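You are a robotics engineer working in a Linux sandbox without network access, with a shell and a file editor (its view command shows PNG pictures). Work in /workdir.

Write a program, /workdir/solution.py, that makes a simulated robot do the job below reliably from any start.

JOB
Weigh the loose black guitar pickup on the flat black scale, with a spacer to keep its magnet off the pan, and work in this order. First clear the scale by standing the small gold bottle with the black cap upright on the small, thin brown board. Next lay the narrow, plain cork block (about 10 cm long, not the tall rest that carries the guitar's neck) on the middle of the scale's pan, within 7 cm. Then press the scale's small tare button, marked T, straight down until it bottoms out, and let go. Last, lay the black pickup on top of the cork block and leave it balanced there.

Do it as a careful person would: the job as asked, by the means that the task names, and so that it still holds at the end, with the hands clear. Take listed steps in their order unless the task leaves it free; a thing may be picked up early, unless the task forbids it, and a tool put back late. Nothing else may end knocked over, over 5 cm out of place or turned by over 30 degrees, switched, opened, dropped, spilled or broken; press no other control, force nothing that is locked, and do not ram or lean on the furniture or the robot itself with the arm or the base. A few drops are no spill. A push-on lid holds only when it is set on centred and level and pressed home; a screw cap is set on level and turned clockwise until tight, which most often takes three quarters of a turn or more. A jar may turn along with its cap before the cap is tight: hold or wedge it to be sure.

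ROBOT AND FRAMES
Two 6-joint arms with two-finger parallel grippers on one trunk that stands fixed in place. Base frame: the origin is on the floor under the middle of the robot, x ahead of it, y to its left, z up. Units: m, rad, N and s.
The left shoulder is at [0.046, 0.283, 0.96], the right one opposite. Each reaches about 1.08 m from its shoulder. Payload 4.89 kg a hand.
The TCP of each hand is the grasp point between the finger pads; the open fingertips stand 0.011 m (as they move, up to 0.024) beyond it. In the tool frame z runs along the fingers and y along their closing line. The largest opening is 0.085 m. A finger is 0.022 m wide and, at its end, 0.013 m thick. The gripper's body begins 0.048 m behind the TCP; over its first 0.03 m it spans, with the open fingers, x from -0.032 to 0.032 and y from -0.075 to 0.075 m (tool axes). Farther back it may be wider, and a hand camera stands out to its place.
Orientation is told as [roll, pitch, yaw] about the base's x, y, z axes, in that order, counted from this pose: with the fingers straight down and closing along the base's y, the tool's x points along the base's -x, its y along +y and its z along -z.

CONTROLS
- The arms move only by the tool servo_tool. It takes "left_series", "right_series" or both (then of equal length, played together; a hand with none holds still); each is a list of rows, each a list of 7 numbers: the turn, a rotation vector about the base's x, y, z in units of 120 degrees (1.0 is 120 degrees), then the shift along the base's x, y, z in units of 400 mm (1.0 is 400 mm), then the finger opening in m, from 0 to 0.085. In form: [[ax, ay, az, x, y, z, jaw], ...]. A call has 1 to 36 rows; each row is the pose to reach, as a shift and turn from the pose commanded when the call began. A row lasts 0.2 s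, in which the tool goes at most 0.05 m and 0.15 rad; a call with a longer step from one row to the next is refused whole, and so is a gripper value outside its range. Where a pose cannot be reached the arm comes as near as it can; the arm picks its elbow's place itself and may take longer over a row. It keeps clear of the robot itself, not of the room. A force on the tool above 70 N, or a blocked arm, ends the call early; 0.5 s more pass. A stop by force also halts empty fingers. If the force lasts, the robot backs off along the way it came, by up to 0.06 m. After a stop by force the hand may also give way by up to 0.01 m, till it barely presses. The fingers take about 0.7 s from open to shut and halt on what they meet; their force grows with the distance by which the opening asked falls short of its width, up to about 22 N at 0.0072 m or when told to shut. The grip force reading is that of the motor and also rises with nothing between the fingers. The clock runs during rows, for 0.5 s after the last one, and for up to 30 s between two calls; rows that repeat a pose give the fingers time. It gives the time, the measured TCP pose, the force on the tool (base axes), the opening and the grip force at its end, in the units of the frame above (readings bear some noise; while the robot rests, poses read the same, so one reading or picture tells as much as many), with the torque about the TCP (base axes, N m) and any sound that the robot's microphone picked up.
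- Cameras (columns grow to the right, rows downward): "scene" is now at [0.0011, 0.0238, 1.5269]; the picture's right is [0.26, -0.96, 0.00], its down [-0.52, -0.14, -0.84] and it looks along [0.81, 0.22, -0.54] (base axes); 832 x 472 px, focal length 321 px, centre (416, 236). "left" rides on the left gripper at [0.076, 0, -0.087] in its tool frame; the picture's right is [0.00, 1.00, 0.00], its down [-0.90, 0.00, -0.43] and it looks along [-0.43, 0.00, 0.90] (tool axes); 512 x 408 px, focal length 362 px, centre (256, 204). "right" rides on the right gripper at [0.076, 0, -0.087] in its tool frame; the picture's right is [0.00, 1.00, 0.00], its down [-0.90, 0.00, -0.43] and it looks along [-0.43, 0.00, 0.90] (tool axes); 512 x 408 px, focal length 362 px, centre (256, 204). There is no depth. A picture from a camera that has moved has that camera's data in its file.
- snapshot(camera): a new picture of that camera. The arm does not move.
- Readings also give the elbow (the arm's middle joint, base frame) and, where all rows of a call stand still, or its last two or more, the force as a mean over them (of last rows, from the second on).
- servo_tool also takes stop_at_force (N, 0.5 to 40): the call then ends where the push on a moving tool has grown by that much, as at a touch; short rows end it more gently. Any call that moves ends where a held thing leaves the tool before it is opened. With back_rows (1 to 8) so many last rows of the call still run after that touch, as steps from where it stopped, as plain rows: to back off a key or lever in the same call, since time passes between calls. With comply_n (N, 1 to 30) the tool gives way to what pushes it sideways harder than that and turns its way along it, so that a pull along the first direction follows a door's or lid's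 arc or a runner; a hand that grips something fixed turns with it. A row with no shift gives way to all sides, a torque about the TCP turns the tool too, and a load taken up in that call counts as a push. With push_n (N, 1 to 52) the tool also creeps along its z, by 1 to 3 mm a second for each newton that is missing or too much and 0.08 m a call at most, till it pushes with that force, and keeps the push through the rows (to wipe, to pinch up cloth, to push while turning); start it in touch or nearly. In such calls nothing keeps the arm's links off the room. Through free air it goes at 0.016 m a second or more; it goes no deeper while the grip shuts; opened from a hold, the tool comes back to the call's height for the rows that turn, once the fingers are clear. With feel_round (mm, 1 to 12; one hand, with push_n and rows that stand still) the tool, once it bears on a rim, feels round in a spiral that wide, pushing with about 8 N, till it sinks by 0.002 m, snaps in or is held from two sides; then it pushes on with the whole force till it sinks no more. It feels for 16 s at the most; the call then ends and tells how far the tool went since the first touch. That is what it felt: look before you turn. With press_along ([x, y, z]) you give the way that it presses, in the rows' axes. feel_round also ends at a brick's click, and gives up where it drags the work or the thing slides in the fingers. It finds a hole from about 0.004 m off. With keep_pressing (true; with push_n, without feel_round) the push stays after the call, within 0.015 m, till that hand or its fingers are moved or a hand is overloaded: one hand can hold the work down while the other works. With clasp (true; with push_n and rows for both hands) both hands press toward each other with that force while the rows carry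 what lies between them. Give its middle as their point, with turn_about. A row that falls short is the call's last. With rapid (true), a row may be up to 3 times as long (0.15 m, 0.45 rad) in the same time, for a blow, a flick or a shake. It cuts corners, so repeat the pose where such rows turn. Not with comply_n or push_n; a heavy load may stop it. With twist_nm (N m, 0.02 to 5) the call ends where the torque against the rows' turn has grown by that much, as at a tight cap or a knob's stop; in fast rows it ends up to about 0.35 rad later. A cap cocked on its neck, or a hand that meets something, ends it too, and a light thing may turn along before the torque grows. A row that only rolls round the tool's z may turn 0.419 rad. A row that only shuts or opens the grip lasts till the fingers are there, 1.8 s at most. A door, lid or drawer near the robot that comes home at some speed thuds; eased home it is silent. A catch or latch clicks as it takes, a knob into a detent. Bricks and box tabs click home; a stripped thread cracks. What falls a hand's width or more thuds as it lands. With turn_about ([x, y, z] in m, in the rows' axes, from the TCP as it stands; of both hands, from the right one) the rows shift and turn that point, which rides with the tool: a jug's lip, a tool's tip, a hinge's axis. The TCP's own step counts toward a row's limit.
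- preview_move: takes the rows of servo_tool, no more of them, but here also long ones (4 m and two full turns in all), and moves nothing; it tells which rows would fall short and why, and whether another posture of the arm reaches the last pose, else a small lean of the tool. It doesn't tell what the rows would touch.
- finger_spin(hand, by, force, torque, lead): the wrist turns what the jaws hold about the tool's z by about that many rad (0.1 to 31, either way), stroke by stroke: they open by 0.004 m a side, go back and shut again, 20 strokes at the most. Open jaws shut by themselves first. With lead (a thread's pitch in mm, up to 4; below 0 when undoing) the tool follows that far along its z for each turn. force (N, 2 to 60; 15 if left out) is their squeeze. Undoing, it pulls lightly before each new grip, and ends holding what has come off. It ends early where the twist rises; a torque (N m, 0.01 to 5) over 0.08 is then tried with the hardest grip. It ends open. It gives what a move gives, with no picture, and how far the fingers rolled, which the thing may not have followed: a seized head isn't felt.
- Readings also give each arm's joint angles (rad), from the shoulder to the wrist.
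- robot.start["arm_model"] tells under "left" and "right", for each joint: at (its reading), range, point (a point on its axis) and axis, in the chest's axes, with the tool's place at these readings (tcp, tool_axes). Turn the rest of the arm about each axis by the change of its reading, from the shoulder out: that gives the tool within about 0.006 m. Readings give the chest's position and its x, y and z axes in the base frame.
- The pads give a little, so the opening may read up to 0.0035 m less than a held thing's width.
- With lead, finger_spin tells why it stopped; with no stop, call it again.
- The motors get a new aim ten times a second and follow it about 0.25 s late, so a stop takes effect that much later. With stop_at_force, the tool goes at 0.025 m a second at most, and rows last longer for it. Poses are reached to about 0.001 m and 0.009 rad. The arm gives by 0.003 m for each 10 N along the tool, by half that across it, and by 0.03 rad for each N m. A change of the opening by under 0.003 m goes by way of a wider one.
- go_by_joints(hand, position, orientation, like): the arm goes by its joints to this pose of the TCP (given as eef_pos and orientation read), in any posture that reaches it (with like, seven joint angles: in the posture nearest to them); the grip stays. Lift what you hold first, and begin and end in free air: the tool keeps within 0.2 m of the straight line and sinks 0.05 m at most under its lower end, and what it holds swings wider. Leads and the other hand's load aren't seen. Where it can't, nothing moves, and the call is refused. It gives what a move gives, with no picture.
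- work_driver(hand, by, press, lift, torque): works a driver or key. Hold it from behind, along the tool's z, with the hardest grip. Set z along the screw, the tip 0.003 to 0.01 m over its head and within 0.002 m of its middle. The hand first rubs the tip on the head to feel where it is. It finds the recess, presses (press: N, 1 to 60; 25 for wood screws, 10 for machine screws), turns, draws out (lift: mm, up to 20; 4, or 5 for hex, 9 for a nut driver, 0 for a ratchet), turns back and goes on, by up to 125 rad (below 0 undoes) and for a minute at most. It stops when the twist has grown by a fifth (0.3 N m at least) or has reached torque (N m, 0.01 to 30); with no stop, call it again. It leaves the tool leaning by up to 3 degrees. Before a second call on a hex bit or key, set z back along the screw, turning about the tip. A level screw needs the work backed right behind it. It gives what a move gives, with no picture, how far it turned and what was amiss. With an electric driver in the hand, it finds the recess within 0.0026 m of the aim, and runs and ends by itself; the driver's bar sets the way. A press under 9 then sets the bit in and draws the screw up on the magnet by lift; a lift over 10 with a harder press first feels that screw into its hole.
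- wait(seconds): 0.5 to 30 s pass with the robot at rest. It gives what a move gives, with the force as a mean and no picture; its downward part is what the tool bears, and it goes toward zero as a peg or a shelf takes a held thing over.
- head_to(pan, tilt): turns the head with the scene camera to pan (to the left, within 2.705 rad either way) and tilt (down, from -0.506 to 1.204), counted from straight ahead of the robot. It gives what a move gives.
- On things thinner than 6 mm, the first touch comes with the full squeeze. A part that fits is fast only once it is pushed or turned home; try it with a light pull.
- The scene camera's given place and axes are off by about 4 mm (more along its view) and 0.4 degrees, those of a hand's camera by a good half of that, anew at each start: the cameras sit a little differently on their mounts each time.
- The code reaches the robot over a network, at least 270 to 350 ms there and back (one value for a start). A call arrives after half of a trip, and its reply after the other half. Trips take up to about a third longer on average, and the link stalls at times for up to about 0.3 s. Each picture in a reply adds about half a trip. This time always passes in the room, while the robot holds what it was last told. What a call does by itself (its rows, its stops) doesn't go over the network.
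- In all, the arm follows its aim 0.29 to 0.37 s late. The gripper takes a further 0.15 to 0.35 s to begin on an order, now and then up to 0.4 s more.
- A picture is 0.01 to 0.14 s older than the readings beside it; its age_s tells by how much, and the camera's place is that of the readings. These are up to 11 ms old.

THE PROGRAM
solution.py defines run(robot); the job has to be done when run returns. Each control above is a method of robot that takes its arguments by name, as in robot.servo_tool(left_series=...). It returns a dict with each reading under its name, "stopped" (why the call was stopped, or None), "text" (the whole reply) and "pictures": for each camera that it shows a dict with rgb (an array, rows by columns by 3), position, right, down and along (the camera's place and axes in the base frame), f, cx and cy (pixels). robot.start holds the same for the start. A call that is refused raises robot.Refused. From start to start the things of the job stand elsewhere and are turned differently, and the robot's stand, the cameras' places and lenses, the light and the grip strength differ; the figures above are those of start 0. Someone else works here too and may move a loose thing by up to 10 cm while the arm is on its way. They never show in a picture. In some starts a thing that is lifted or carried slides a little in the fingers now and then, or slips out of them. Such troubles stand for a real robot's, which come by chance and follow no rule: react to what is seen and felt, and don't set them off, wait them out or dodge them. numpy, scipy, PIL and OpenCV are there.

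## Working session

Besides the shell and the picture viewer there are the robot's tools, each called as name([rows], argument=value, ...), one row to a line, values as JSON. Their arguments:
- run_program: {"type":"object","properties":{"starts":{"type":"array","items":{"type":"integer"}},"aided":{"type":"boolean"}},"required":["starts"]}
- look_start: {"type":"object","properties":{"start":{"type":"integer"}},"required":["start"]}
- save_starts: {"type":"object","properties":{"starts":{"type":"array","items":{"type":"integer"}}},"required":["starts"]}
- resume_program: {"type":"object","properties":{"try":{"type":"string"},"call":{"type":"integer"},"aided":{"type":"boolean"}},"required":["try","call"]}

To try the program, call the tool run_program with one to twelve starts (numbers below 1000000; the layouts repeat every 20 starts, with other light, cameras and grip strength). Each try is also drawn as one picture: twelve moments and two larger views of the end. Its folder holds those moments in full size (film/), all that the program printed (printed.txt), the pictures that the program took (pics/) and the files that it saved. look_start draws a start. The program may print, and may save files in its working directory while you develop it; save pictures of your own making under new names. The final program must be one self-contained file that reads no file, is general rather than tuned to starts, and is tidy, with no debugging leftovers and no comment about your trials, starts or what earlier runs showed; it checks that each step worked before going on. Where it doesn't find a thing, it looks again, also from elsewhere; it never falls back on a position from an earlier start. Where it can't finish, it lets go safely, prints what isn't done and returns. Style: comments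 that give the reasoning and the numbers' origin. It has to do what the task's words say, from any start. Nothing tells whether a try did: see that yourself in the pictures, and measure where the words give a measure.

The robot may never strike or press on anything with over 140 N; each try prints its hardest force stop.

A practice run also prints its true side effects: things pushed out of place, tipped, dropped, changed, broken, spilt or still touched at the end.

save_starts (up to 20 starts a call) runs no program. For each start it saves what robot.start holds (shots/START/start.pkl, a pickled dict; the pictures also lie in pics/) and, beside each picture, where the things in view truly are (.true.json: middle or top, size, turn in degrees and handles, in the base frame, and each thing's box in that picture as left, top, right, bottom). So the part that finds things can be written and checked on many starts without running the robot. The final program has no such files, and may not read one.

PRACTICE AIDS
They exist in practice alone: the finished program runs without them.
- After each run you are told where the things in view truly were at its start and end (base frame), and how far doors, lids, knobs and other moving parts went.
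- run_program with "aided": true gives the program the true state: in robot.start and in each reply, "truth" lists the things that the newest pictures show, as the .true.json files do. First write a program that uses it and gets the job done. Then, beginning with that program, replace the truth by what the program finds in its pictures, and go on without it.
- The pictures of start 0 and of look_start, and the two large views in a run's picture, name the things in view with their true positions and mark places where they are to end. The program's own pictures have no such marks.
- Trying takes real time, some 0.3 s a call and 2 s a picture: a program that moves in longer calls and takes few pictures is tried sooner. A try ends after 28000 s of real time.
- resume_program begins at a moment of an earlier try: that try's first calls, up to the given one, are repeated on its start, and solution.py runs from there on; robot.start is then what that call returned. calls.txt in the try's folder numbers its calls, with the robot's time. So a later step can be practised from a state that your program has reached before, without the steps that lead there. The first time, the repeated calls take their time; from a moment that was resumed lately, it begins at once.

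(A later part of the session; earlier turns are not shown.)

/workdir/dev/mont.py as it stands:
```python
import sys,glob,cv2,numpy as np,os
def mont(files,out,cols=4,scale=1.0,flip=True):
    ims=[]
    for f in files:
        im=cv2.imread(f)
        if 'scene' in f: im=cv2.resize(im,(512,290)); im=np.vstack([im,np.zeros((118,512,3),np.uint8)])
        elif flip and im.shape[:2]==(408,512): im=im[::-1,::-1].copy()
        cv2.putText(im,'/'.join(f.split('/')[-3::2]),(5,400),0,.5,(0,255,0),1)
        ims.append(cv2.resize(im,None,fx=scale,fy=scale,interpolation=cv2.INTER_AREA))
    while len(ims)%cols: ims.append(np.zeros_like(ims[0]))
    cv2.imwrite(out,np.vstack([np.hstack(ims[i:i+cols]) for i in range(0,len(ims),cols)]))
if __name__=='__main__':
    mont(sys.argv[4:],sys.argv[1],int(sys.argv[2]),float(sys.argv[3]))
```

```bash
cd /workdir; cat dev/p4_job.py
```

```text
# ------------------------------------------------------------------ the job

BASE = {"bottle": "board", "cork": "scale", "pickup": "cork"}
STEPS = {"bottle": "stand the bottle on the board", "cork": "lay the cork on the pan",
         "tare": "press the tare button", "pickup": "lay the pickup on the cork"}
EMPTY = 0.008  # fingers that shut to less than this hold nothing


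class Job:
    def __init__(self, robot):
        self.arms = [Arm(robot, "left"), Arm(robot, "right")]
        self.arm = self.arms[1]
        self.bench = Bench()
        self.things = self.bench.things
        self.planner = Planner(self.bench, self.arms)
        self.held = None  # the thing in the working hand, in that hand's frame
        self.tared, self.clicks = False, 0

    # -- looking

    def park(self, arm):
        """Off to the arm's own side, in front of the bench and well above it."""
        q = pose((0.5, 0.5 * arm.sign, 1.15), 0)
        if np.linalg.norm(arm.q - q) > 0.03:
            arm.opening = OPEN
            arm.travel(q)

    def use(self, arm):
        self.arm = arm
        self.park(self.arms[arm is self.arms[0]])
        return arm

    def arm_for(self, place):
        return self.use(self.arm if self.arm.sign * place[1] > -0.2 else self.arms[int(place[1] < 0)])

    def look_at(self, place, height=0.2, heading=0.0):
        """Look down on a place with the TCP at a height over the bench, and note all that is seen."""
        arm = self.arm_for(place)
        arm.opening = OPEN
        # The camera sits 0.076 behind and 0.087 above the TCP. Aimed 20 degrees forward of
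        # straight down, it has the place just under the picture's middle and clear of the fingers.
        ahead = (height + 0.087 - 0.02) * np.tan(deg(20)) - 0.076
        arm.travel(arm.drawn_in(pose([*(place[:2] - ahead * yawed(heading)[:2, 0]), BENCH + height], heading)))
        view = arm.view()
        self.bench.update_all(view)
        return view

    def survey(self):
        """From 0.34 m up a picture spans 0.65 m of the bench, so three cover what the arms reach."""
        for x in (0.74, 0.62, 0.86):
            if self.bench.front is None:
                self.look_at(np.array([x, -0.05]), 0.34)
        if self.bench.front is None:
            raise GiveUp("the bench was not found")
        for y in (-0.35, 0.35):
            self.look_at(np.array([self.bench.back - 0.1, y]), 0.34)

    def need(self, kind):
        """Seek a thing that is not known: around its last place first, then along the bench."""
        middle = self.bench.back - 0.1
        last = self.bench.last_place.get(kind, np.array([middle, 0.0]))
        along = sorted(np.arange(-0.6, 0.61, 0.2), key=lambda y: abs(y - last[1]))
        stations = [(last, 0.26, 0), (last, 0.16, 0.7), (last, 0.16, -0.7)]
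        stations += [(np.array([middle, y]), 0.3, 0) for y in along]
        stations += [(np.array([middle, y + 0.1]), 0.2, 0.4) for y in along]
        for place, height, heading in stations:
            if kind not in self.things:
                self.look_at(place, height, heading)
        if kind not in self.things:
            hunch = self.bench.hunches.get(kind)
            if not hunch or hunch.score < 0.7 * SURE[kind]:
                raise GiveUp(f"the {kind} was not found")
            self.bench.note(hunch)  # nothing else lies on the strip, so a weak match there is worth a try
        return self.things[kind]

    # -- the state of the job

    def goal(self, kind):
        base = self.things[BASE[kind]]
        if kind == "bottle":
            return Goal(base.at([0, 0, base.size[2] / 2]), HEADINGS, UP)
        if kind == "cork":
            return Goal(base.at(PAN_MIDDLE), base.yaw + deg([90, -90]), UP)
        return Goal(base.at([0, 0, base.size[2] / 2]), base.yaw + deg([0, 180]), UP)

    def rests(self, kind):
        """Whether a thing was last seen level and well within its place."""
        if kind not in self.things or BASE[kind] not in self.things:
            return False
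        thing, goal = self.things[kind], self.goal(kind)
        along, across, _ = np.abs((thing.centre - goal.point) @ self.things[BASE[kind]].axes)
        # The bottle's whole foot is on the board, the cork is within 4 cm of the 7 allowed,
        # and the pickup's middle is at least 8 mm inside the cork's edges.
        limit = {"bottle": (0.024, 0.009), "cork": (0.028, 0.028), "pickup": (0.025, 0.010)}[kind]
        return along < limit[0] and across < limit[1] and abs(thing.foot - goal.point[2]) < 0.004 and thing.tilt < deg(5)

    def open_steps(self):
        return [step for step in STEPS if not (self.tared if step == "tare" else self.rests(step))]

    # -- moving a thing

    def grasp(self, kind, goal, grasp):
        """Take a thing, looking again just before: someone may have moved it. True if it is held."""
        for _ in range(3):
            arm, thing = self.use(grasp.arm), self.things[kind]
            arm.opening = grasp.opening
            arm.travel(raised(grasp.q, thing.top + TIP + 0.017 - grasp.q[2]))
            self.bench.update(arm.view(), kind)
            if kind not in self.things:
                return False
            if self.things[kind].off(thing) < 0.006:
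                break
            grasp = self.planner.plan(self.things[kind], goal, self.planner.grasps(self.things[kind]))
            if not grasp:
                return False
        else:
            return False
        q = grasp.q + [*(self.things[kind].centre - thing.centre), 0, 0]
        if kind != "bottle" or thing.fallen:
            q[3] += wrap(self.things[kind].yaw - thing.yaw, np.pi)
        thing, above = self.things[kind], pose([*q[:2], arm.q[2]], *q[3:])
        # 4 N is well over the force reading's noise and harms nothing.
        arm.go(above, q, step=0.01, stop_at_force=4)
        if np.linalg.norm(arm.q[:3] - q[:3]) < 0.006:
            if abs(arm.fingers(0) - grasp.width) < 0.005:
                self.held = in_hand(thing, arm.q)
                self.held.centre[1] = 0  # the pads centre what they close on
                return True
            arm.fingers(grasp.opening)
        self.planner.failed.append((thing, q[3]))
        arm.go(above, step=0.02)
        return False

    def carry(self, width, goal, base):
        """Carry the held thing until it hangs over the goal, or until the hold is lost."""
        arm, kind = self.arm, self.held.kind
        route = self.planner.route(arm, self.held, width, goal)
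        if base:
            # Just short of the base it is still in view: see that nobody has moved it.
            known = self.things[base]
            short = sum(1 for _ in itertools.takewhile(
                lambda q: known.column.gap(carried(self.held, q).surface()).min() > 0.01, route))
            if short and not arm.go(*route[:short], step=0.016):
                return
            route = route[short:]
            self.bench.note(carried(self.held, arm.q))
            if self.bench.update(arm.view(), base) and self.things[base].off(known) > 0.012:
                route = self.planner.route(arm, self.held, width, self.goal(kind))
            else:
                self.bench.note(known)  # this close view is partial: only a plain shift counts
        if route and arm.read("width") > EMPTY:
            arm.go(*route, step=0.016)

    def set_down(self):
        """Lower the held thing until it bears on something, let go and rise."""
        arm, thing = self.arm, carried(self.held, self.arm.q)
        if arm.read("width") > EMPTY:
            arm.go(raised(arm.q, BENCH - 0.008 - thing.foot), step=0.006, stop_at_force=3)
        thing, self.held, width = carried(self.held, arm.q), None, arm.read("width")
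        if width > EMPTY:
            arm.fingers(width + 0.006)  # gently at first, so that it settles between the pads
            arm.fingers(width + 0.024)
        arm.go(arm.drawn_in(raised(arm.q, 0.07)), step=0.02)
        # Where it has come to rest is for the next picture to tell.
        self.bench.last_place[thing.kind] = thing.centre
        self.bench.handled.add(thing.kind)
        self.things.pop(thing.kind, None)
        if width > EMPTY:
            thing.centre[2] += self.bench.ground(thing.kind, thing.centre) - thing.foot
            self.bench.note(replace(thing, score=0))

    def transfer(self, kind, goal, grasp, base=None):
        if self.grasp(kind, goal, grasp):
            self.carry(grasp.width, goal, base)
            self.set_down()

    def lay_aside(self, thing, grasps, onward=None):
        """Lay a thing on a free spot; with an onward goal, so turned that it can be taken there. False if there is no way."""
        for spot, turn in itertools.product(self.planner.free_spots(thing), deg([0, 45, -45, 90, -90, 135, -135, 180])):
            goal = Goal(spot, [thing.yaw + turn], thing.axes[2])
            grasp = self.planner.plan(thing, goal, grasps)
            laid = Thing(thing.kind, spot + (thing.centre[2] - thing.foot) * UP, yawed(turn) @ thing.axes)
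            if grasp and (not onward or self.planner.plan(laid, onward, self.planner.grasps(laid))):
                self.transfer(thing.kind, goal, grasp)
                return True
        return False

    def nudge(self, thing):
        """Draw a thing out of a tight place with the shut fingertips, or tip a pickup back onto its base."""
        on_edge = thing.kind == "pickup" and thing.fallen
        shift = -0.04 * thing.axes[:, 2] * [1, 1, 0] if on_edge else self.planner.way_out(thing)
        if shift is None:
            raise GiveUp(f"there is no room to take the {thing.kind}")
        arm = self.arm_for(thing.centre)
        q = pose([*thing.centre[:2], thing.top + TIP + 0.01], arm.posture(pose(thing.centre, 0))[0])
        arm.travel(raised(q, 0.03))
        arm.fingers(0)
        if not arm.go(q, pose(thing.centre + TIP * UP, q[3]), step=0.006, stop_at_force=3):
            # A steady 5 N lets the rubber tips drag any of these things, the heaviest of which weighs 1.2 N.
            arm.go(arm.q + [*shift, 0, 0], step=0.005, **({} if on_edge else {"push_n": 5}))
        arm.go(arm.drawn_in(raised(arm.q, 0.06)), step=0.02)
        self.bench.last_place[thing.kind] = self.things.pop(thing.kind).centre + shift

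    def bring(self, kind):
        """One try at putting a thing in its place, or at least at making that possible."""
        for other in KINDS:  # all have to be known, or the carry might run into one
            self.need(other)
        self.look_at(self.bench.last_place[kind])
        if len(self.things) < len(KINDS) or self.rests(kind):
            return
        thing, goal = self.things[kind], self.goal(kind)
        grasps = self.planner.grasps(thing)
        grasp = self.planner.plan(thing, goal, grasps)
        if grasp:
            self.transfer(kind, goal, grasp, BASE[kind])
        elif not (grasps and self.lay_aside(thing, grasps, goal)):
            self.nudge(thing)
        self.look_at(self.bench.last_place[kind])

    def tare(self):
        """Press the button with the cork alone on the pan; the click and the display tell whether it took."""
        scale, pickup = self.need("scale"), self.need("pickup")
        if scale.column.gap(pickup.surface()).min() < 0 and pickup.top > BENCH + pickup.size[2] + 0.003:
            if not self.lay_aside(pickup, self.planner.grasps(pickup)):
                self.nudge(pickup)
            self.look_at(self.bench.last_place["pickup"])
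            return
        self.look_at(scale.at(DISPLAY / 2))
        if not self.rests("cork"):
            return
        arm, scale = self.arm, self.things["scale"]
        touch = pose(scale.at(BUTTON) + TIP * UP, scale.yaw)
        arm.travel(raised(touch, 0.04))
        arm.fingers(0)
        touched = not arm.go(raised(touch, 0.008), raised(touch, -0.008), step=0.004, stop_at_force=2)
        sounds = arm.state["text"]
        if touched:
            arm.go(arm.q, rest=5, push_n=25)  # 10 N sink it by 1.6 of its 2 mm, 25 N hold it at the bottom
        bottomed, clicked = arm.read("force")[2] > 20, "click" in sounds + arm.state["text"]
        arm.go(raised(touch, 0.04), step=0.02)
        zero = self.look_at(scale.at(DISPLAY / 2)).reads_zero(self.things.get("scale", scale))
        # Glare can spoil the reading of the display: from the second click on, the click is enough.
        self.clicks += clicked
        self.tared = bottomed and bool(zero or self.clicks > (zero is False))

    def run(self):
        self.survey()
        for _ in range(24):  # four rounds do when all goes well
            if not self.open_steps():
                # The board is out of sight from the scale: see that the first step still holds.
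                self.look_at(self.things["bottle"].centre)
                if not self.open_steps():
                    return
            step = self.open_steps()[0]
            if step == "tare":
                self.tare()
            else:
                self.bring(step)
                if step == "cork":
                    self.tared, self.clicks = False, 0
        if self.open_steps():
            raise GiveUp("too many tries")

    def clear_hands(self):
        if self.held:
            self.set_down()
        self.park(self.arm)


def run(robot):
    job = Job(robot)
    try:
        job.run()
    except (GiveUp, robot.Refused) as reason:
        print(f"Stopped: {reason}. Not done: {'; '.join(STEPS[step] for step in job.open_steps())}.")
    else:
        print("Done: bottle on the board, cork on the pan, scale tared, pickup on the cork.")
    finally:
        job.clear_hands()
```

```bash
cd /workdir; cat dev/spy.py; cat dev/at.py; cat dev/build.py; ls runs/008_start40; head -c 9000 runs/008_start40/log.txt
```

```text
# ---- dev wrapper
import json,zlib,sys as _sys,time as _time,traceback as _tb
_log=open('log.txt','w')
def _p(*a):
    _log.write(' '.join(map(str,a))+'\n'); _log.flush()
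_NAMES={'gold touch-up bottle':'bottle','fibreboard offcut':'board','cork block':'cork','black spare pickup':'pickup','parts scale pan':'scale'}
def _stack():
    f=_sys._getframe(2); out=[]
    while f:
        if f.f_code.co_name not in('run','_run','<module>','servo','go','w') and 'solution' in f.f_code.co_filename+'solution' and type(f.f_locals.get('self')).__name__ in('Job','Arm'): out.append(f.f_code.co_name)
        f=f.f_back
    return '/'.join(out[::-1][-3:])
class Spy:
    def __init__(s,robot):
        s.r=robot; s.start=robot.start; s.Refused=robot.Refused; s.T={}; s.raw={}; s.log=open('truth.jsonl','w'); s.note(robot.start); s.cmd={h:np.array(robot.start[h+'_eef_pos']) for h in('left','right')}; s.n=0; s.w={'left':.085,'right':.085}
        s.rng=np.random.default_rng(zlib.crc32(robot.start['pictures']['left']['rgb'].tobytes())); s.drops=dict(DROPS)
    def note(s,r):
        tr=r.get('truth') or []
        if isinstance(tr,dict): tr=tr['things']
        for t in tr:
            k=_NAMES.get(t['name'])
            if not k: continue
            c=np.array(t.get('centre',t.get('top'))); R=yawed(deg(t['yaw']))
            if k=='scale': R=yawed(deg(t['yaw']+90)); c=c-R@PAN_MIDDLE
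            if k=='board': R=yawed(deg(t['yaw']+16))
            if k=='pickup': c=c+R@[0,0.005*np.cos(deg(t['tilt'])),0]
            if k=='bottle':
                a=yawed(deg(t['yaw']-90))[:,0] if t['tilt']>45 else UP
                R=yawed(np.arctan2(a[1],a[0]))@pitched(np.arccos(a[2])); c=c+.005*a
            o=s.T.get(k)
            if o is not None and (np.linalg.norm(o.centre-c)>.003): _p('      truth',k,np.round(c,3),t.get('yaw'),t.get('tilt'))
            s.T[k]=Thing(k,c,R); s.raw[k]=t
        return tr
    def servo_tool(s,**kw):
        key=[k for k in kw if k.endswith('_series')][0]; rows=kw[key]; h=key[:-7]; st=_stack(); held=s.job.held
        if DROP_ROWS<0 and st.endswith('carry') and held and s.drops.get(held.kind,0)>0:
            s.drops[held.kind]-=1; return s.nasty(held)
        if st.endswith('carry') and held and s.drops.get(held.kind,0)>0 and len(rows)>4 and s.rng.random()<len(rows)/DROP_ROWS:
            s.drops[held.kind]-=1; k=int(s.rng.integers(1,len(rows)-1)); w=min(.085,s.w[h]+.03)
            rows=[list(x) for x in rows[:k+3]]
            for x in rows[k:]: x[6]=w
            _p('FORCED DROP',held.kind,k); s.r.servo_tool(**{key:rows}); s.r.servo_tool(**{key:[[0,0,0,0,0,z,w] for z in (.08,.16)]})
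            r=s.r.servo_tool(**{key:[[0]*7]}); r['stopped']='the held thing left the tool'; s.cmd[h]=np.array(r[h+'_eef_pos']); s.n+=3; s.w[h]=r[h+'_width']; return r
        r=s.r.servo_tool(**kw); s.n+=1; s.w[h]=r[h+'_width']
        s.cmd[h]=s.cmd[h]+.4*np.array(rows[-1][3:6]); e=np.round(1000*(r[h+'_eef_pos']-s.cmd[h]),1)
        if r['stopped'] or 'push_n' in kw: s.cmd[h]=np.array(r[h+'_eef_pos'])-[0,0,.0005*kw.get('push_n',0)]
        heard=[l[:90] for l in r['text'].split('\n') if 'heard' in l or 'short' in l]
        _p('  #%d'%s.n,st,h[0],r['t'],len(rows),np.round(r[h+'_eef_pos'],3),np.round(np.degrees(r[h+'_orientation'])),'w',r[h+'_width'],e,'F%.0f/%.0f'%(np.linalg.norm(r[h+'_force']),r[h+'_force'][2]),(r['stopped'] or '')[:75],heard or '')
        if 'left the tool' in (r['stopped'] or ''): _p('NATURAL DROP',held and held.kind)
        return r
    def nasty(s,held):
        j=s.job; arm=j.arm; U=s.rng.uniform; sc=j.things['scale']; k=held.kind; q=arm.q
        for _ in range(200):
            if k=='pickup' and U()<.4: c=j.things['cork']; p=c.at([U(-.07,.07),U(-.035,.035),.019+.023]); yaw=c.yaw+U(-.5,.5)
            elif k=='bottle':
                b=j.things[s.rng.choice(['cork','board','scale'])]; p=b.at([*(b.size[:2]/2+.02)*U(-1,1,2),b.size[2]/2+.023]); yaw=U(-3,3)
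                if p[1]<sc.centre[1] or not sc.centre[0]-.06<p[0]<sc.centre[0]+.09: continue
            else: p=sc.at([U(-.05,.07),(.085+U(-.02,.05))*(1 if k=='cork' else -1),.009+U(.02,.05)]); yaw=U(-3,3)
            cost,end=j.planner.placing(arm,q,held,s.w[arm.side],Goal(p,[yaw,yaw+np.pi],UP))
            if end is not None: break
        _p('FORCED DROP',k,np.round(p,3),round(np.degrees(yaw)))
        top=lambda x:pose([x[0],x[1],1.0],x[3],x[4])
        arm.go(top(q),top(end),end,step=.03); w=min(.085,s.w[arm.side]+.03); key=arm.side+'_series'
        s.r.servo_tool(**{key:[[0]*6+[w]]*2}); s.r.servo_tool(**{key:[[0,0,0,0,0,z,w] for z in (.08,.16)]})
        r=s.r.servo_tool(**{key:[[0]*7]}); r['stopped']='the held thing left the tool'; s.cmd[arm.side]=np.array(r[arm.side+'_eef_pos']); s.n+=3; s.w[arm.side]=r[arm.side+'_width']; return r
    def snapshot(s,camera):
        r=s.r.snapshot(camera=camera); s.n+=1; tr=s.note(r)
        s.log.write(json.dumps(dict(phase=_stack(),held=s.job.held and s.job.held.kind,width=s.w[camera],camera=camera,truth=tr))+'\n'); s.log.flush()
        return r
def _fmt(t,spy):
    T=spy.T.get(t.kind); e=''
    if T is not None: e=' e%.0f'%(1000*t.off(T))+('!!' if t.off(T)>.009 else '')
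    return '%s(%.3f %.3f %.3f y%.0f t%.0f s%.2f v%.1f%s)'%(t.kind,*t.centre,np.degrees(t.yaw),np.degrees(t.tilt),t.score,t.shown,e)
_run=run
def run(robot):
    spy=Spy(robot)
    def hook(cls,name,after,before=None):
        f=getattr(cls,name)
        def w(self,*a,**k):
            if before: before(self,*a)
            r=f(self,*a,**k); after(self,r,*a); return r
        setattr(cls,name,w)
    hook(Job,'__init__',lambda j,r,*a:setattr(spy,'job',j))
    hook(Bench,'update_all',lambda b,r,v:_p('    see #%d'%spy.n,' '.join(_fmt(t,spy) for t in b.things.values() if t.shown>.1),'MISSING',[k for k in KINDS if k not in b.things]))
    hook(Bench,'update',lambda b,r,v,k:_sys._getframe(2).f_code.co_name!='update_all' and _p('    see #%d'%spy.n,_fmt(b.things[k],spy) if k in b.things else k+' LOST'))
    hook(Job,'grasp',lambda j,r,*a:_p('  grasped',r),lambda j,k,g,gr:_p('GRASP',k,gr.arm.side,np.round(gr.q[:3],3),np.round(np.degrees(gr.q[3:])),round(gr.opening,3),round(gr.cost,2),'to',np.round(g.point,3)))
    hook(Job,'nudge',lambda *a:0,lambda j,t:_p('NUDGE',_fmt(t,spy)))
    hook(Job,'lay_aside',lambda j,r,*a:_p('ASIDE',r))
    hook(Job,'tare',lambda j,r:_p('TARE',j.tared))
    try: _run(spy)
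    except Exception: _p(_tb.format_exc()); print('CRASH')
    _p('END',spy.job.open_steps(),'strip',spy.job.bench.front,spy.job.bench.back,'cpu %.0f'%_time.process_time())
"""python3 dev/at.py run:call ...  -> montage of the pictures of these snapshot calls"""
import sys,glob; sys.path.insert(0,'dev')
from mont import mont
def pic(run,call):
    d='runs/%s_start%s'%tuple(run.split('_')); snaps=[int(l.split()[0]) for l in open(d+'/calls.txt') if 'snapshot' in l]
    pngs=[f for f in sorted(glob.glob(d+'/pics/*.png')) if '/000_' not in f]
    return pngs[min(range(len(snaps)),key=lambda i:abs(snaps[i]-int(call)))]
if __name__=='__main__':
    fs=[pic(*a.split(':')) for a in sys.argv[1:]]; print(fs); mont(fs,'dev/m1.png',4,.75)
import sys
parts=['p0_head.py','p1_vision.py','p1b_bench.py','p2_motion.py','p3_plan.py','p4_job.py']
src=''.join(open('dev/'+f).read() for f in parts)
if 'PAR[' in src: src=open('dev/par.py').read()+src
if len(sys.argv)>1: src+='\nDROPS=%s\nDROP_ROWS=%s\n'%(sys.argv[1],sys.argv[2] if len(sys.argv)>2 else 25)+open('dev/spy.py').read()
open('solution.py','w').write(src); compile(src,'s','exec')
calls.txt
film
film.png
log.txt
pics
printed.txt
solution.py
truth.jsonl
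  #1 use/park/travel l 2.4 8 [0.499 0.502 1.152] [-0.  0.  0.] w 0.0852 [-0.6  1.7  1.9] F1/0  
  #2 survey/look_at/travel r 4.5 6 [ 0.667 -0.048  1.2  ] [0. 0. 0.] w 0.0853 [-1.   1.9  0.3] F1/0  
    see #3 scale(0.763 0.001 0.869 y-1 t0 s0.84 v1.0 e3) pickup(0.822 -0.216 0.870 y140 t0 s0.63 v0.9 e3) bottle(0.778 0.001 0.914 y2 t0 s0.44 v1.0 e1) MISSING ['board', 'cork']
  #4 survey/look_at/travel r 10.7 9 [ 0.72  -0.349  1.199] [0. 0. 0.] w 0.0853 [ 0.2  0.8 -1. ] F0/0  
    see #5 pickup(0.821 -0.215 0.870 y142 t0 s0.80 v1.0 e2) scale(0.763 0.001 0.869 y-1 t0 s0.84 v0.5 e3) MISSING ['board', 'cork']
  #6 use/park/travel r 16.7 8 [ 0.501 -0.498  1.15 ] [0. 0. 0.] w 0.0853 [ 0.6  2.1 -0.3] F1/-0  
  #7 survey/look_at/travel l 19.2 8 [0.719 0.349 1.2  ] [0. 0. 0.] w 0.0852 [-0.7 -0.6 -0.1] F1/1  
    see #8 scale(0.763 0.001 0.869 y-1 t0 s0.84 v0.5 e3) board(0.805 0.328 0.863 y124 t0 s0.55 v1.0 e3) cork(0.677 0.212 0.879 y88 t0 s0.64 v1.0 e3) MISSING []
  #9 bring/look_at/travel l 25.4 11 [0.758 0.004 1.059] [0. 0. 0.] w 0.0852 [ 0.9  3.  -0.7] F1/-0  
    see #10 bottle(0.778 -0.001 0.914 y10 t0 s0.55 v1.0 e1) pickup(0.820 -0.214 0.870 y143 t0 s0.60 v0.6 e2) cork(0.677 0.212 0.879 y88 t0 s0.64 v0.2 e3) scale(0.761 -0.000 0.869 y-0 t0 s0.75 v0.8 e1) MISSING []
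GRASP bottle left [ 0.778 -0.001  0.911] [-15.   0.] 0.062 0.02 to [0.805 0.328 0.866]
  #11 transfer/grasp/travel l 30.2 4 [0.778 0.    0.989] [  0.  -0. -15.] w 0.0625 [-0.9  1.  -0.9] F1/0  
    see #12 bottle(0.778 -0.001 0.914 y-1 t0 s0.66 v1.0 e1)
  #13 bring/transfer/grasp l 35.1 9 [ 0.778 -0.001  0.91 ] [  0.   0. -15.] w 0.0625 [ 0.7 -0.7 -0.9] F1/0  
  #14 transfer/grasp/fingers l 37.1 2 [ 0.778 -0.001  0.91 ] [ -0.   0. -15.] w 0.031 [ 0.8 -0.7 -0.7] F2/1  
  grasped True
FORCED DROP bottle [0.835 0.3   0.889] -125
  #15 bring/transfer/carry l 41.9 17 [0.836 0.301 0.92 ] [-0.  0. 41.] w 0.031 [ 0.7  0.2 -1.1] F2/-1  
  #19 bring/transfer/set_down l 49.4 5 [0.834 0.3   1.055] [-0.  0. 41.] w 0.0 [-1.5  0.8  1.6] F1/0  
  #20 bring/look_at/travel l 51.8 7 [0.813 0.299 1.062] [0. 0. 0.] w 0.085 [0.1 0.7 2.2] F0/0  
      truth bottle [0.844 0.287 0.899] -27.0 13
    see #21 board(0.804 0.328 0.863 y123 t0 s0.46 v1.0 e2) MISSING ['bottle']
  #22 need/look_at/travel l 55.9 3 [0.79  0.3   1.121] [ 0.  0. -0.] w 0.085 [-1.   1.2  0.8] F1/-0  
    see #23 cork(0.677 0.212 0.879 y88 t0 s0.64 v0.3 e3) board(0.804 0.328 0.863 y123 t0 s0.45 v1.0 e2) scale(0.761 -0.000 0.869 y-0 t0 s0.75 v0.3 e1) MISSING ['bottle']
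  #24 need/look_at/travel l 61.3 7 [0.829 0.296 1.022] [ 0.  0. 40.] w 0.085 [-0.8  1.9  1.5] F1/1  
    see #25 board(0.804 0.329 0.863 y126 t0 s0.60 v1.0 e2) MISSING ['bottle']
  #26 need/look_at/travel l 67.2 12 [0.829 0.304 1.022] [ -1.  -0. -40.] w 0.0852 [-0.1  1.6  2.4] F1/-1  
    see #27 cork(0.677 0.212 0.879 y88 t0 s0.64 v0.3 e3) board(0.803 0.327 0.863 y125 t0 s0.62 v1.0 e1) bottle(0.848 0.281 0.896 y3 t0 s0.35 v1.0 e7) MISSING []
  #28 bring/look_at/travel l 71.1 7 [0.827 0.283 1.063] [ 0. -0. -0.] w 0.0852 [0.7 1.3 2.8] F1/0  
    see #29 board(0.803 0.328 0.863 y125 t0 s0.46 v1.0 e1) MISSING ['bottle']
  #30 need/look_at/travel l 74.9 3 [0.804 0.282 1.123] [0. 0. 0.] w 0.0852 [-0.6  0.2  2.8] F1/0  
    see #31 board(0.804 0.328 0.863 y123 t0 s0.47 v1.0 e2) scale(0.761 -0.000 0.869 y-0 t0 s0.75 v0.4 e1) MISSING ['bottle']
  #32 need/look_at/travel l 79.3 7 [0.843 0.279 1.021] [-0.  0. 40.] w 0.0848 [0.5 1.7 1.3] F1/0  
    see #33 board(0.803 0.328 0.863 y126 t0 s0.60 v1.0 e2) MISSING ['bottle']
  #34 need/look_at/travel l 84.3 12 [0.844 0.287 1.021] [ -0.  -0. -40.] w 0.0848 [1.4 1.6 1.4] F1/0  
    see #35 cork(0.677 0.212 0.879 y88 t0 s0.64 v0.1 e3) board(0.802 0.328 0.863 y121 t0 s0.56 v0.8 e2) scale(0.761 -0.000 0.869 y-0 t0 s0.75 v0.1 e1) bottle(0.848 0.280 0.896 y7 t0 s0.33 v1.0 e9) MISSING []
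  #36 bring/look_at/travel l 89.0 7 [0.828 0.281 1.062] [ 0. -0.  0.] w 0.0848 [0.7 0.9 2.3] F1/-1  
    see #37 board(0.804 0.327 0.863 y123 t0 s0.45 v1.0 e3) MISSING ['bottle']
  #38 need/look_at/travel l 94.1 3 [0.807 0.28  1.122] [ 0.  0. -0.] w 0.0852 [1.3 0.4 2.2] F1/0  
    see #39 board(0.804 0.328 0.863 y123 t0 s0.44 v1.0 e2) scale(0.761 -0.000 0.869 y-0 t0 s0.75 v0.4 e1) MISSING ['bottle']
  #40 need/look_at/travel l 99.5 7 [0.844 0.277 1.023] [ 0. -0. 40.] w 0.0846 [0.4 1.1 2.9] F1/1  
    see #41 board(0.803 0.328 0.863 y126 t0 s0.61 v1.0 e2) MISSING ['bottle']
  #42 need/look_at/travel l 104.9 12 [0.844 0.286 1.022] [ -0.  -0. -40.] w 0.0846 [0.6 1.6 2. ] F1/1  
    see #43 cork(0.677 0.212 0.879 y88 t0 s0.64 v0.1 e3) board(0.803 0.328 0.863 y121 t0 s0.54 v0.8 e2) scale(0.761 -0.000 0.869 y-0 t0 s0.75 v0.1 e1) bottle(0.849 0.280 0.896 y-1 t0 s0.33 v1.0 e9!!) MISSING []
  #44 bring/look_at/travel l 109.7 7 [0.828 0.28  1.063] [ 0.  0. -0.] w 0.0854 [0.1 0.9 2.8] F2/-1  
    see #45 board(0.803 0.328 0.863 y127 t0 s0.45 v1.0 e3) MISSING ['bottle']
  #46 need/look_at/travel l 113.8 3 [0.807 0.28  1.122] [0. 0. 0.] w 0.0854 [1.1 0.6 1.6] F1/0  
    see #47 board(0.804 0.328 0.863 y123 t0 s0.44 v1.0 e2) scale(0.761 -0.000 0.869 y-0 t0 s0.75 v0.4 e1) MISSING ['bottle']
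  #48 need/look_at/travel l 118.1 7 [0.845 0.276 1.022] [ 0.  0. 40.] w 0.0848 [0.9 0.3 1.7] F1/1  
    see #49 board(0.804 0.329 0.863 y126 t0 s0.62 v1.0 e2) MISSING ['bottle']
  #50 need/look_at/travel l 123.0 12 [0.845 0.285 1.022] [ -0.  -0. -40.] w 0.0848 [1.1 1.3 2.1] F1/-0  
    see #51 cork(0.677 0.212 0.879 y88 t0 s0.64 v0.1 e3) board(0.802 0.328 0.863 y125 t0 s0.56 v0.8 e2) scale(0.761 -0.000 0.869 y-0 t0 s0.75 v0.1 e1) bottle(0.849 0.280 0.896 y5 t0 s0.36 v1.0 e9) MISSING []
  #52 bring/look_at/travel l 126.9 7 [0.827 0.281 1.062] [-0. -0. -0.] w 0.0851 [-0.1  0.7  2.3] F1/1  
    see #53 board(0.804 0.327 0.863 y125 t0 s0.44 v1.0 e2) scale(0.761 -0.000 0.869 y-0 t0 s0.75 v0.1 e1) MISSING ['bottle']
  #54 need/look_at/travel l 130.7 3 [0.806 0.28  1.123] [ 0.  0. -0.] w 0.0847 [-0.1  0.1  3.3] F1/0  
    see #55 board(0.804 0.328 0.863 y123 t0 s0.46 v1.0 e2) scale(0.761 -0.000 0.869 y-0 t0 s0.75 v0.4 e1) MISSING ['bottle']
  #56 need/look_at/travel l 134.9 7 [0.845 0.278 1.023] [-0.  0. 40.] w 0.0847 [1.3 2.4 2.7] F1/-0  
    see #57 board(0.803 0.329 0.863 y126 t0 s0.62 v1.0 e2) MISSING ['bottle']
  #58 need/look_at/travel l 140.0 12 [0.845 0.285 1.023] [ -0.   0. -40.] w 0.0847 [1.2 0.7 2.9] F0/-0  
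    see #59 cork(0.677 0.212 0.879 y88 t0 s0.64 v0.2 e3) board(0.802 0.327 0.863 y120 t0 s0.56 v0.8 e2) scale(0.761 -0.000 0.869 y-0 t0 s0.75 v0.1 e1) bottle(0.848 0.280 0.896 y4 t0 s0.34 v1.0 e9!!) MISSING []
  #60 bring/look_at/travel l 143.9 7 [0.828 0.28  1.063] [0. 0. 0.] w 0.0852 [0.7 0.2 2.7] F1/-1  
    see #61 board(0.804 0.327 0.863 y122 t0 s0.46 v1.0 e2) MISSING ['bottle']
  #62 need/look_at/travel l 147.6 3 [0.805 0.28  1.122] [ 0. -0.  0.] w 0.0847 [-0.4  0.6  1.5] F1/-0  
    see #63 board(0.804 0.328 0.863 y124 t0 s0.43 v1.0 e2) scale(0.761 -0.000 0.869 y-0 t0 s0.75 v0.4 e1) MISSING ['bottle']
  #64 need/look_at/travel l 151.7 7 [0.843 0.277 1.022] [ 0.  0. 40.] w 0.0847 [0.1 1.4 2.1] F1/0  
    see #65 board(0.803 0.329 0.863 y126 t0 s0.61 v1.0 e2) MISSING ['bottle']
  #66 need/look_at/travel l 156.7 12 [0.844 0.284 1.022] [  0.  -0. -40.] w 0.0855 [1.1 0.6 2.5] F1/1  
    see #67 cork(0.677 0.212 0.879 y88 t0 s0.64 v0.1 e3) board(0.801 0.328 0.863 y124 t0 s0.56 v0.8 e1) bottle(0.848 0.280 0.896 y2 t0 s0.34 v1.0 e9) MISSING []
  #68 bring/look_at/travel l 161.1 7 [0.828 0.281 1.062] [-0. -0.  0.] w 0.0855 [1.  0.8 1.7] F1/-1  
    see #69 board(0.803 0.328 0.863 y126 t0 s0.44 v1.0 e2) MISSING ['bottle']
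  #70 need/look_at/travel l 165.2 3 [0.807 0.281 1.121] [-0. -0.  0.] w 0.0848 [1.7 1.3 1.4] F1/0  
    see #71 board(0.804 0.328 0.863 y124 t0 s0.47 v1.0 e2) scale(0.761 -0.000 0.869 y-0 t0 s0.75 v0.4 e1) MISSING ['bottle']
  #72 need/look_at/travel l 169.8 7 [0.845 0.276 1.021] [ 1.  0. 40.] w 0.0848 [1.7 0.2 1.2] F1/0  
    see #73 board(0.803 0.329 0.863 y126 t0 s0.59 v1.0 e2) MISSING ['bottle']
  #74 need/look_at/travel l 175.4 12 [0.844 0.285 1.022] [ -0.   0. -40.] w 0.0848 [0.7 1.  1.9] F1/0  
    see #75 cork(0.677 0.212 0.879 y88 t0 s0.64 v0.2 e3) board(0.802 0.327 0.863 y125 t0 s0.56 v0.8 e1) scale(0.761 -0.000 0.869 y-0 t0 s0.75 v0.1 e1) bottle(0.849 0.280 0.896 y6 t0 s0.33 v1.0 e9) MISSING []
  #76 bring/look_at/travel l 179.7 7 [0.829 0.281 1.062] [ 0. -0.  0.] w 0.0848 [1.4 1.  2.4] F1/0  
    see #77 board(0.804 0.327 0.863 y122 t0 s0.44 v1.0 e2) MISSING ['bottle']
  #78 need/look_at/travel l 184.0 3 [0.807 0.281 1.123] [0. 0. 0.] w 0.0848 [1.4 0.7 3.3] F1/0  
    see #79 board(0.804 0.328 0.863 y122 t0 s0.47 v1.0 e2) scale(0.761 -0.000 0.869 y-0 t0 s0.75 v0.4 e1) MISSING ['bottle']
  #80 need/look_at/travel l 189.0 7 [0.844 0.277 1.021] [ 0. -0. 40.] w 0.0848 [0.5 1.2 1.1] F1/-1  
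    see #81 board(0.803 0.328 0.863 y127 t0 s0.61 v1.0 e3) MISSING ['bottle']
  #82 need/look_at/travel l 193.9 12 [0.844 0.285 1.022] [ -0.   0. -40.] w 0.0856 [1
```

```bash
cd /workdir; python3 dev/at.py 008_40:21 008_40:23 008_40:25 008_40:27; cat runs/008_start40/printed.txt; tail -5 runs/008_start40/log.txt
```

```text
['runs/008_start40/pics/027_left.png', 'runs/008_start40/pics/030_left.png', 'runs/008_start40/pics/033_left.png', 'runs/008_start40/pics/036_left.png']
Stopped: too many tries. Not done: stand the bottle on the board; lay the cork on the pan; press the tare button; lay the pickup on the cork.
    see #203 cork(0.677 0.212 0.879 y88 t0 s0.64 v0.2 e3) board(0.802 0.327 0.863 y121 t0 s0.55 v0.8 e2) scale(0.761 -0.000 0.869 y-0 t0 s0.75 v0.1 e1) bottle(0.849 0.279 0.896 y3 t0 s0.35 v1.0 e9!!) MISSING []
  #204 bring/look_at/travel l 456.4 7 [0.83  0.279 1.061] [ 0. -0.  0.] w 0.0848 [ 2.2 -0.7  1.4] F1/-0  
    see #205 board(0.804 0.327 0.863 y123 t0 s0.45 v1.0 e2) MISSING ['bottle']
  #206 clear_hands/park/travel l 461.9 12 [0.504 0.5   1.154] [ 0. -0. -0.] w 0.0851 [ 4.4 -0.1  3.6] F1/0  
END ['bottle', 'cork', 'tare', 'pickup'] strip 0.6460000000000002 0.8920000000000005 cpu 157
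```

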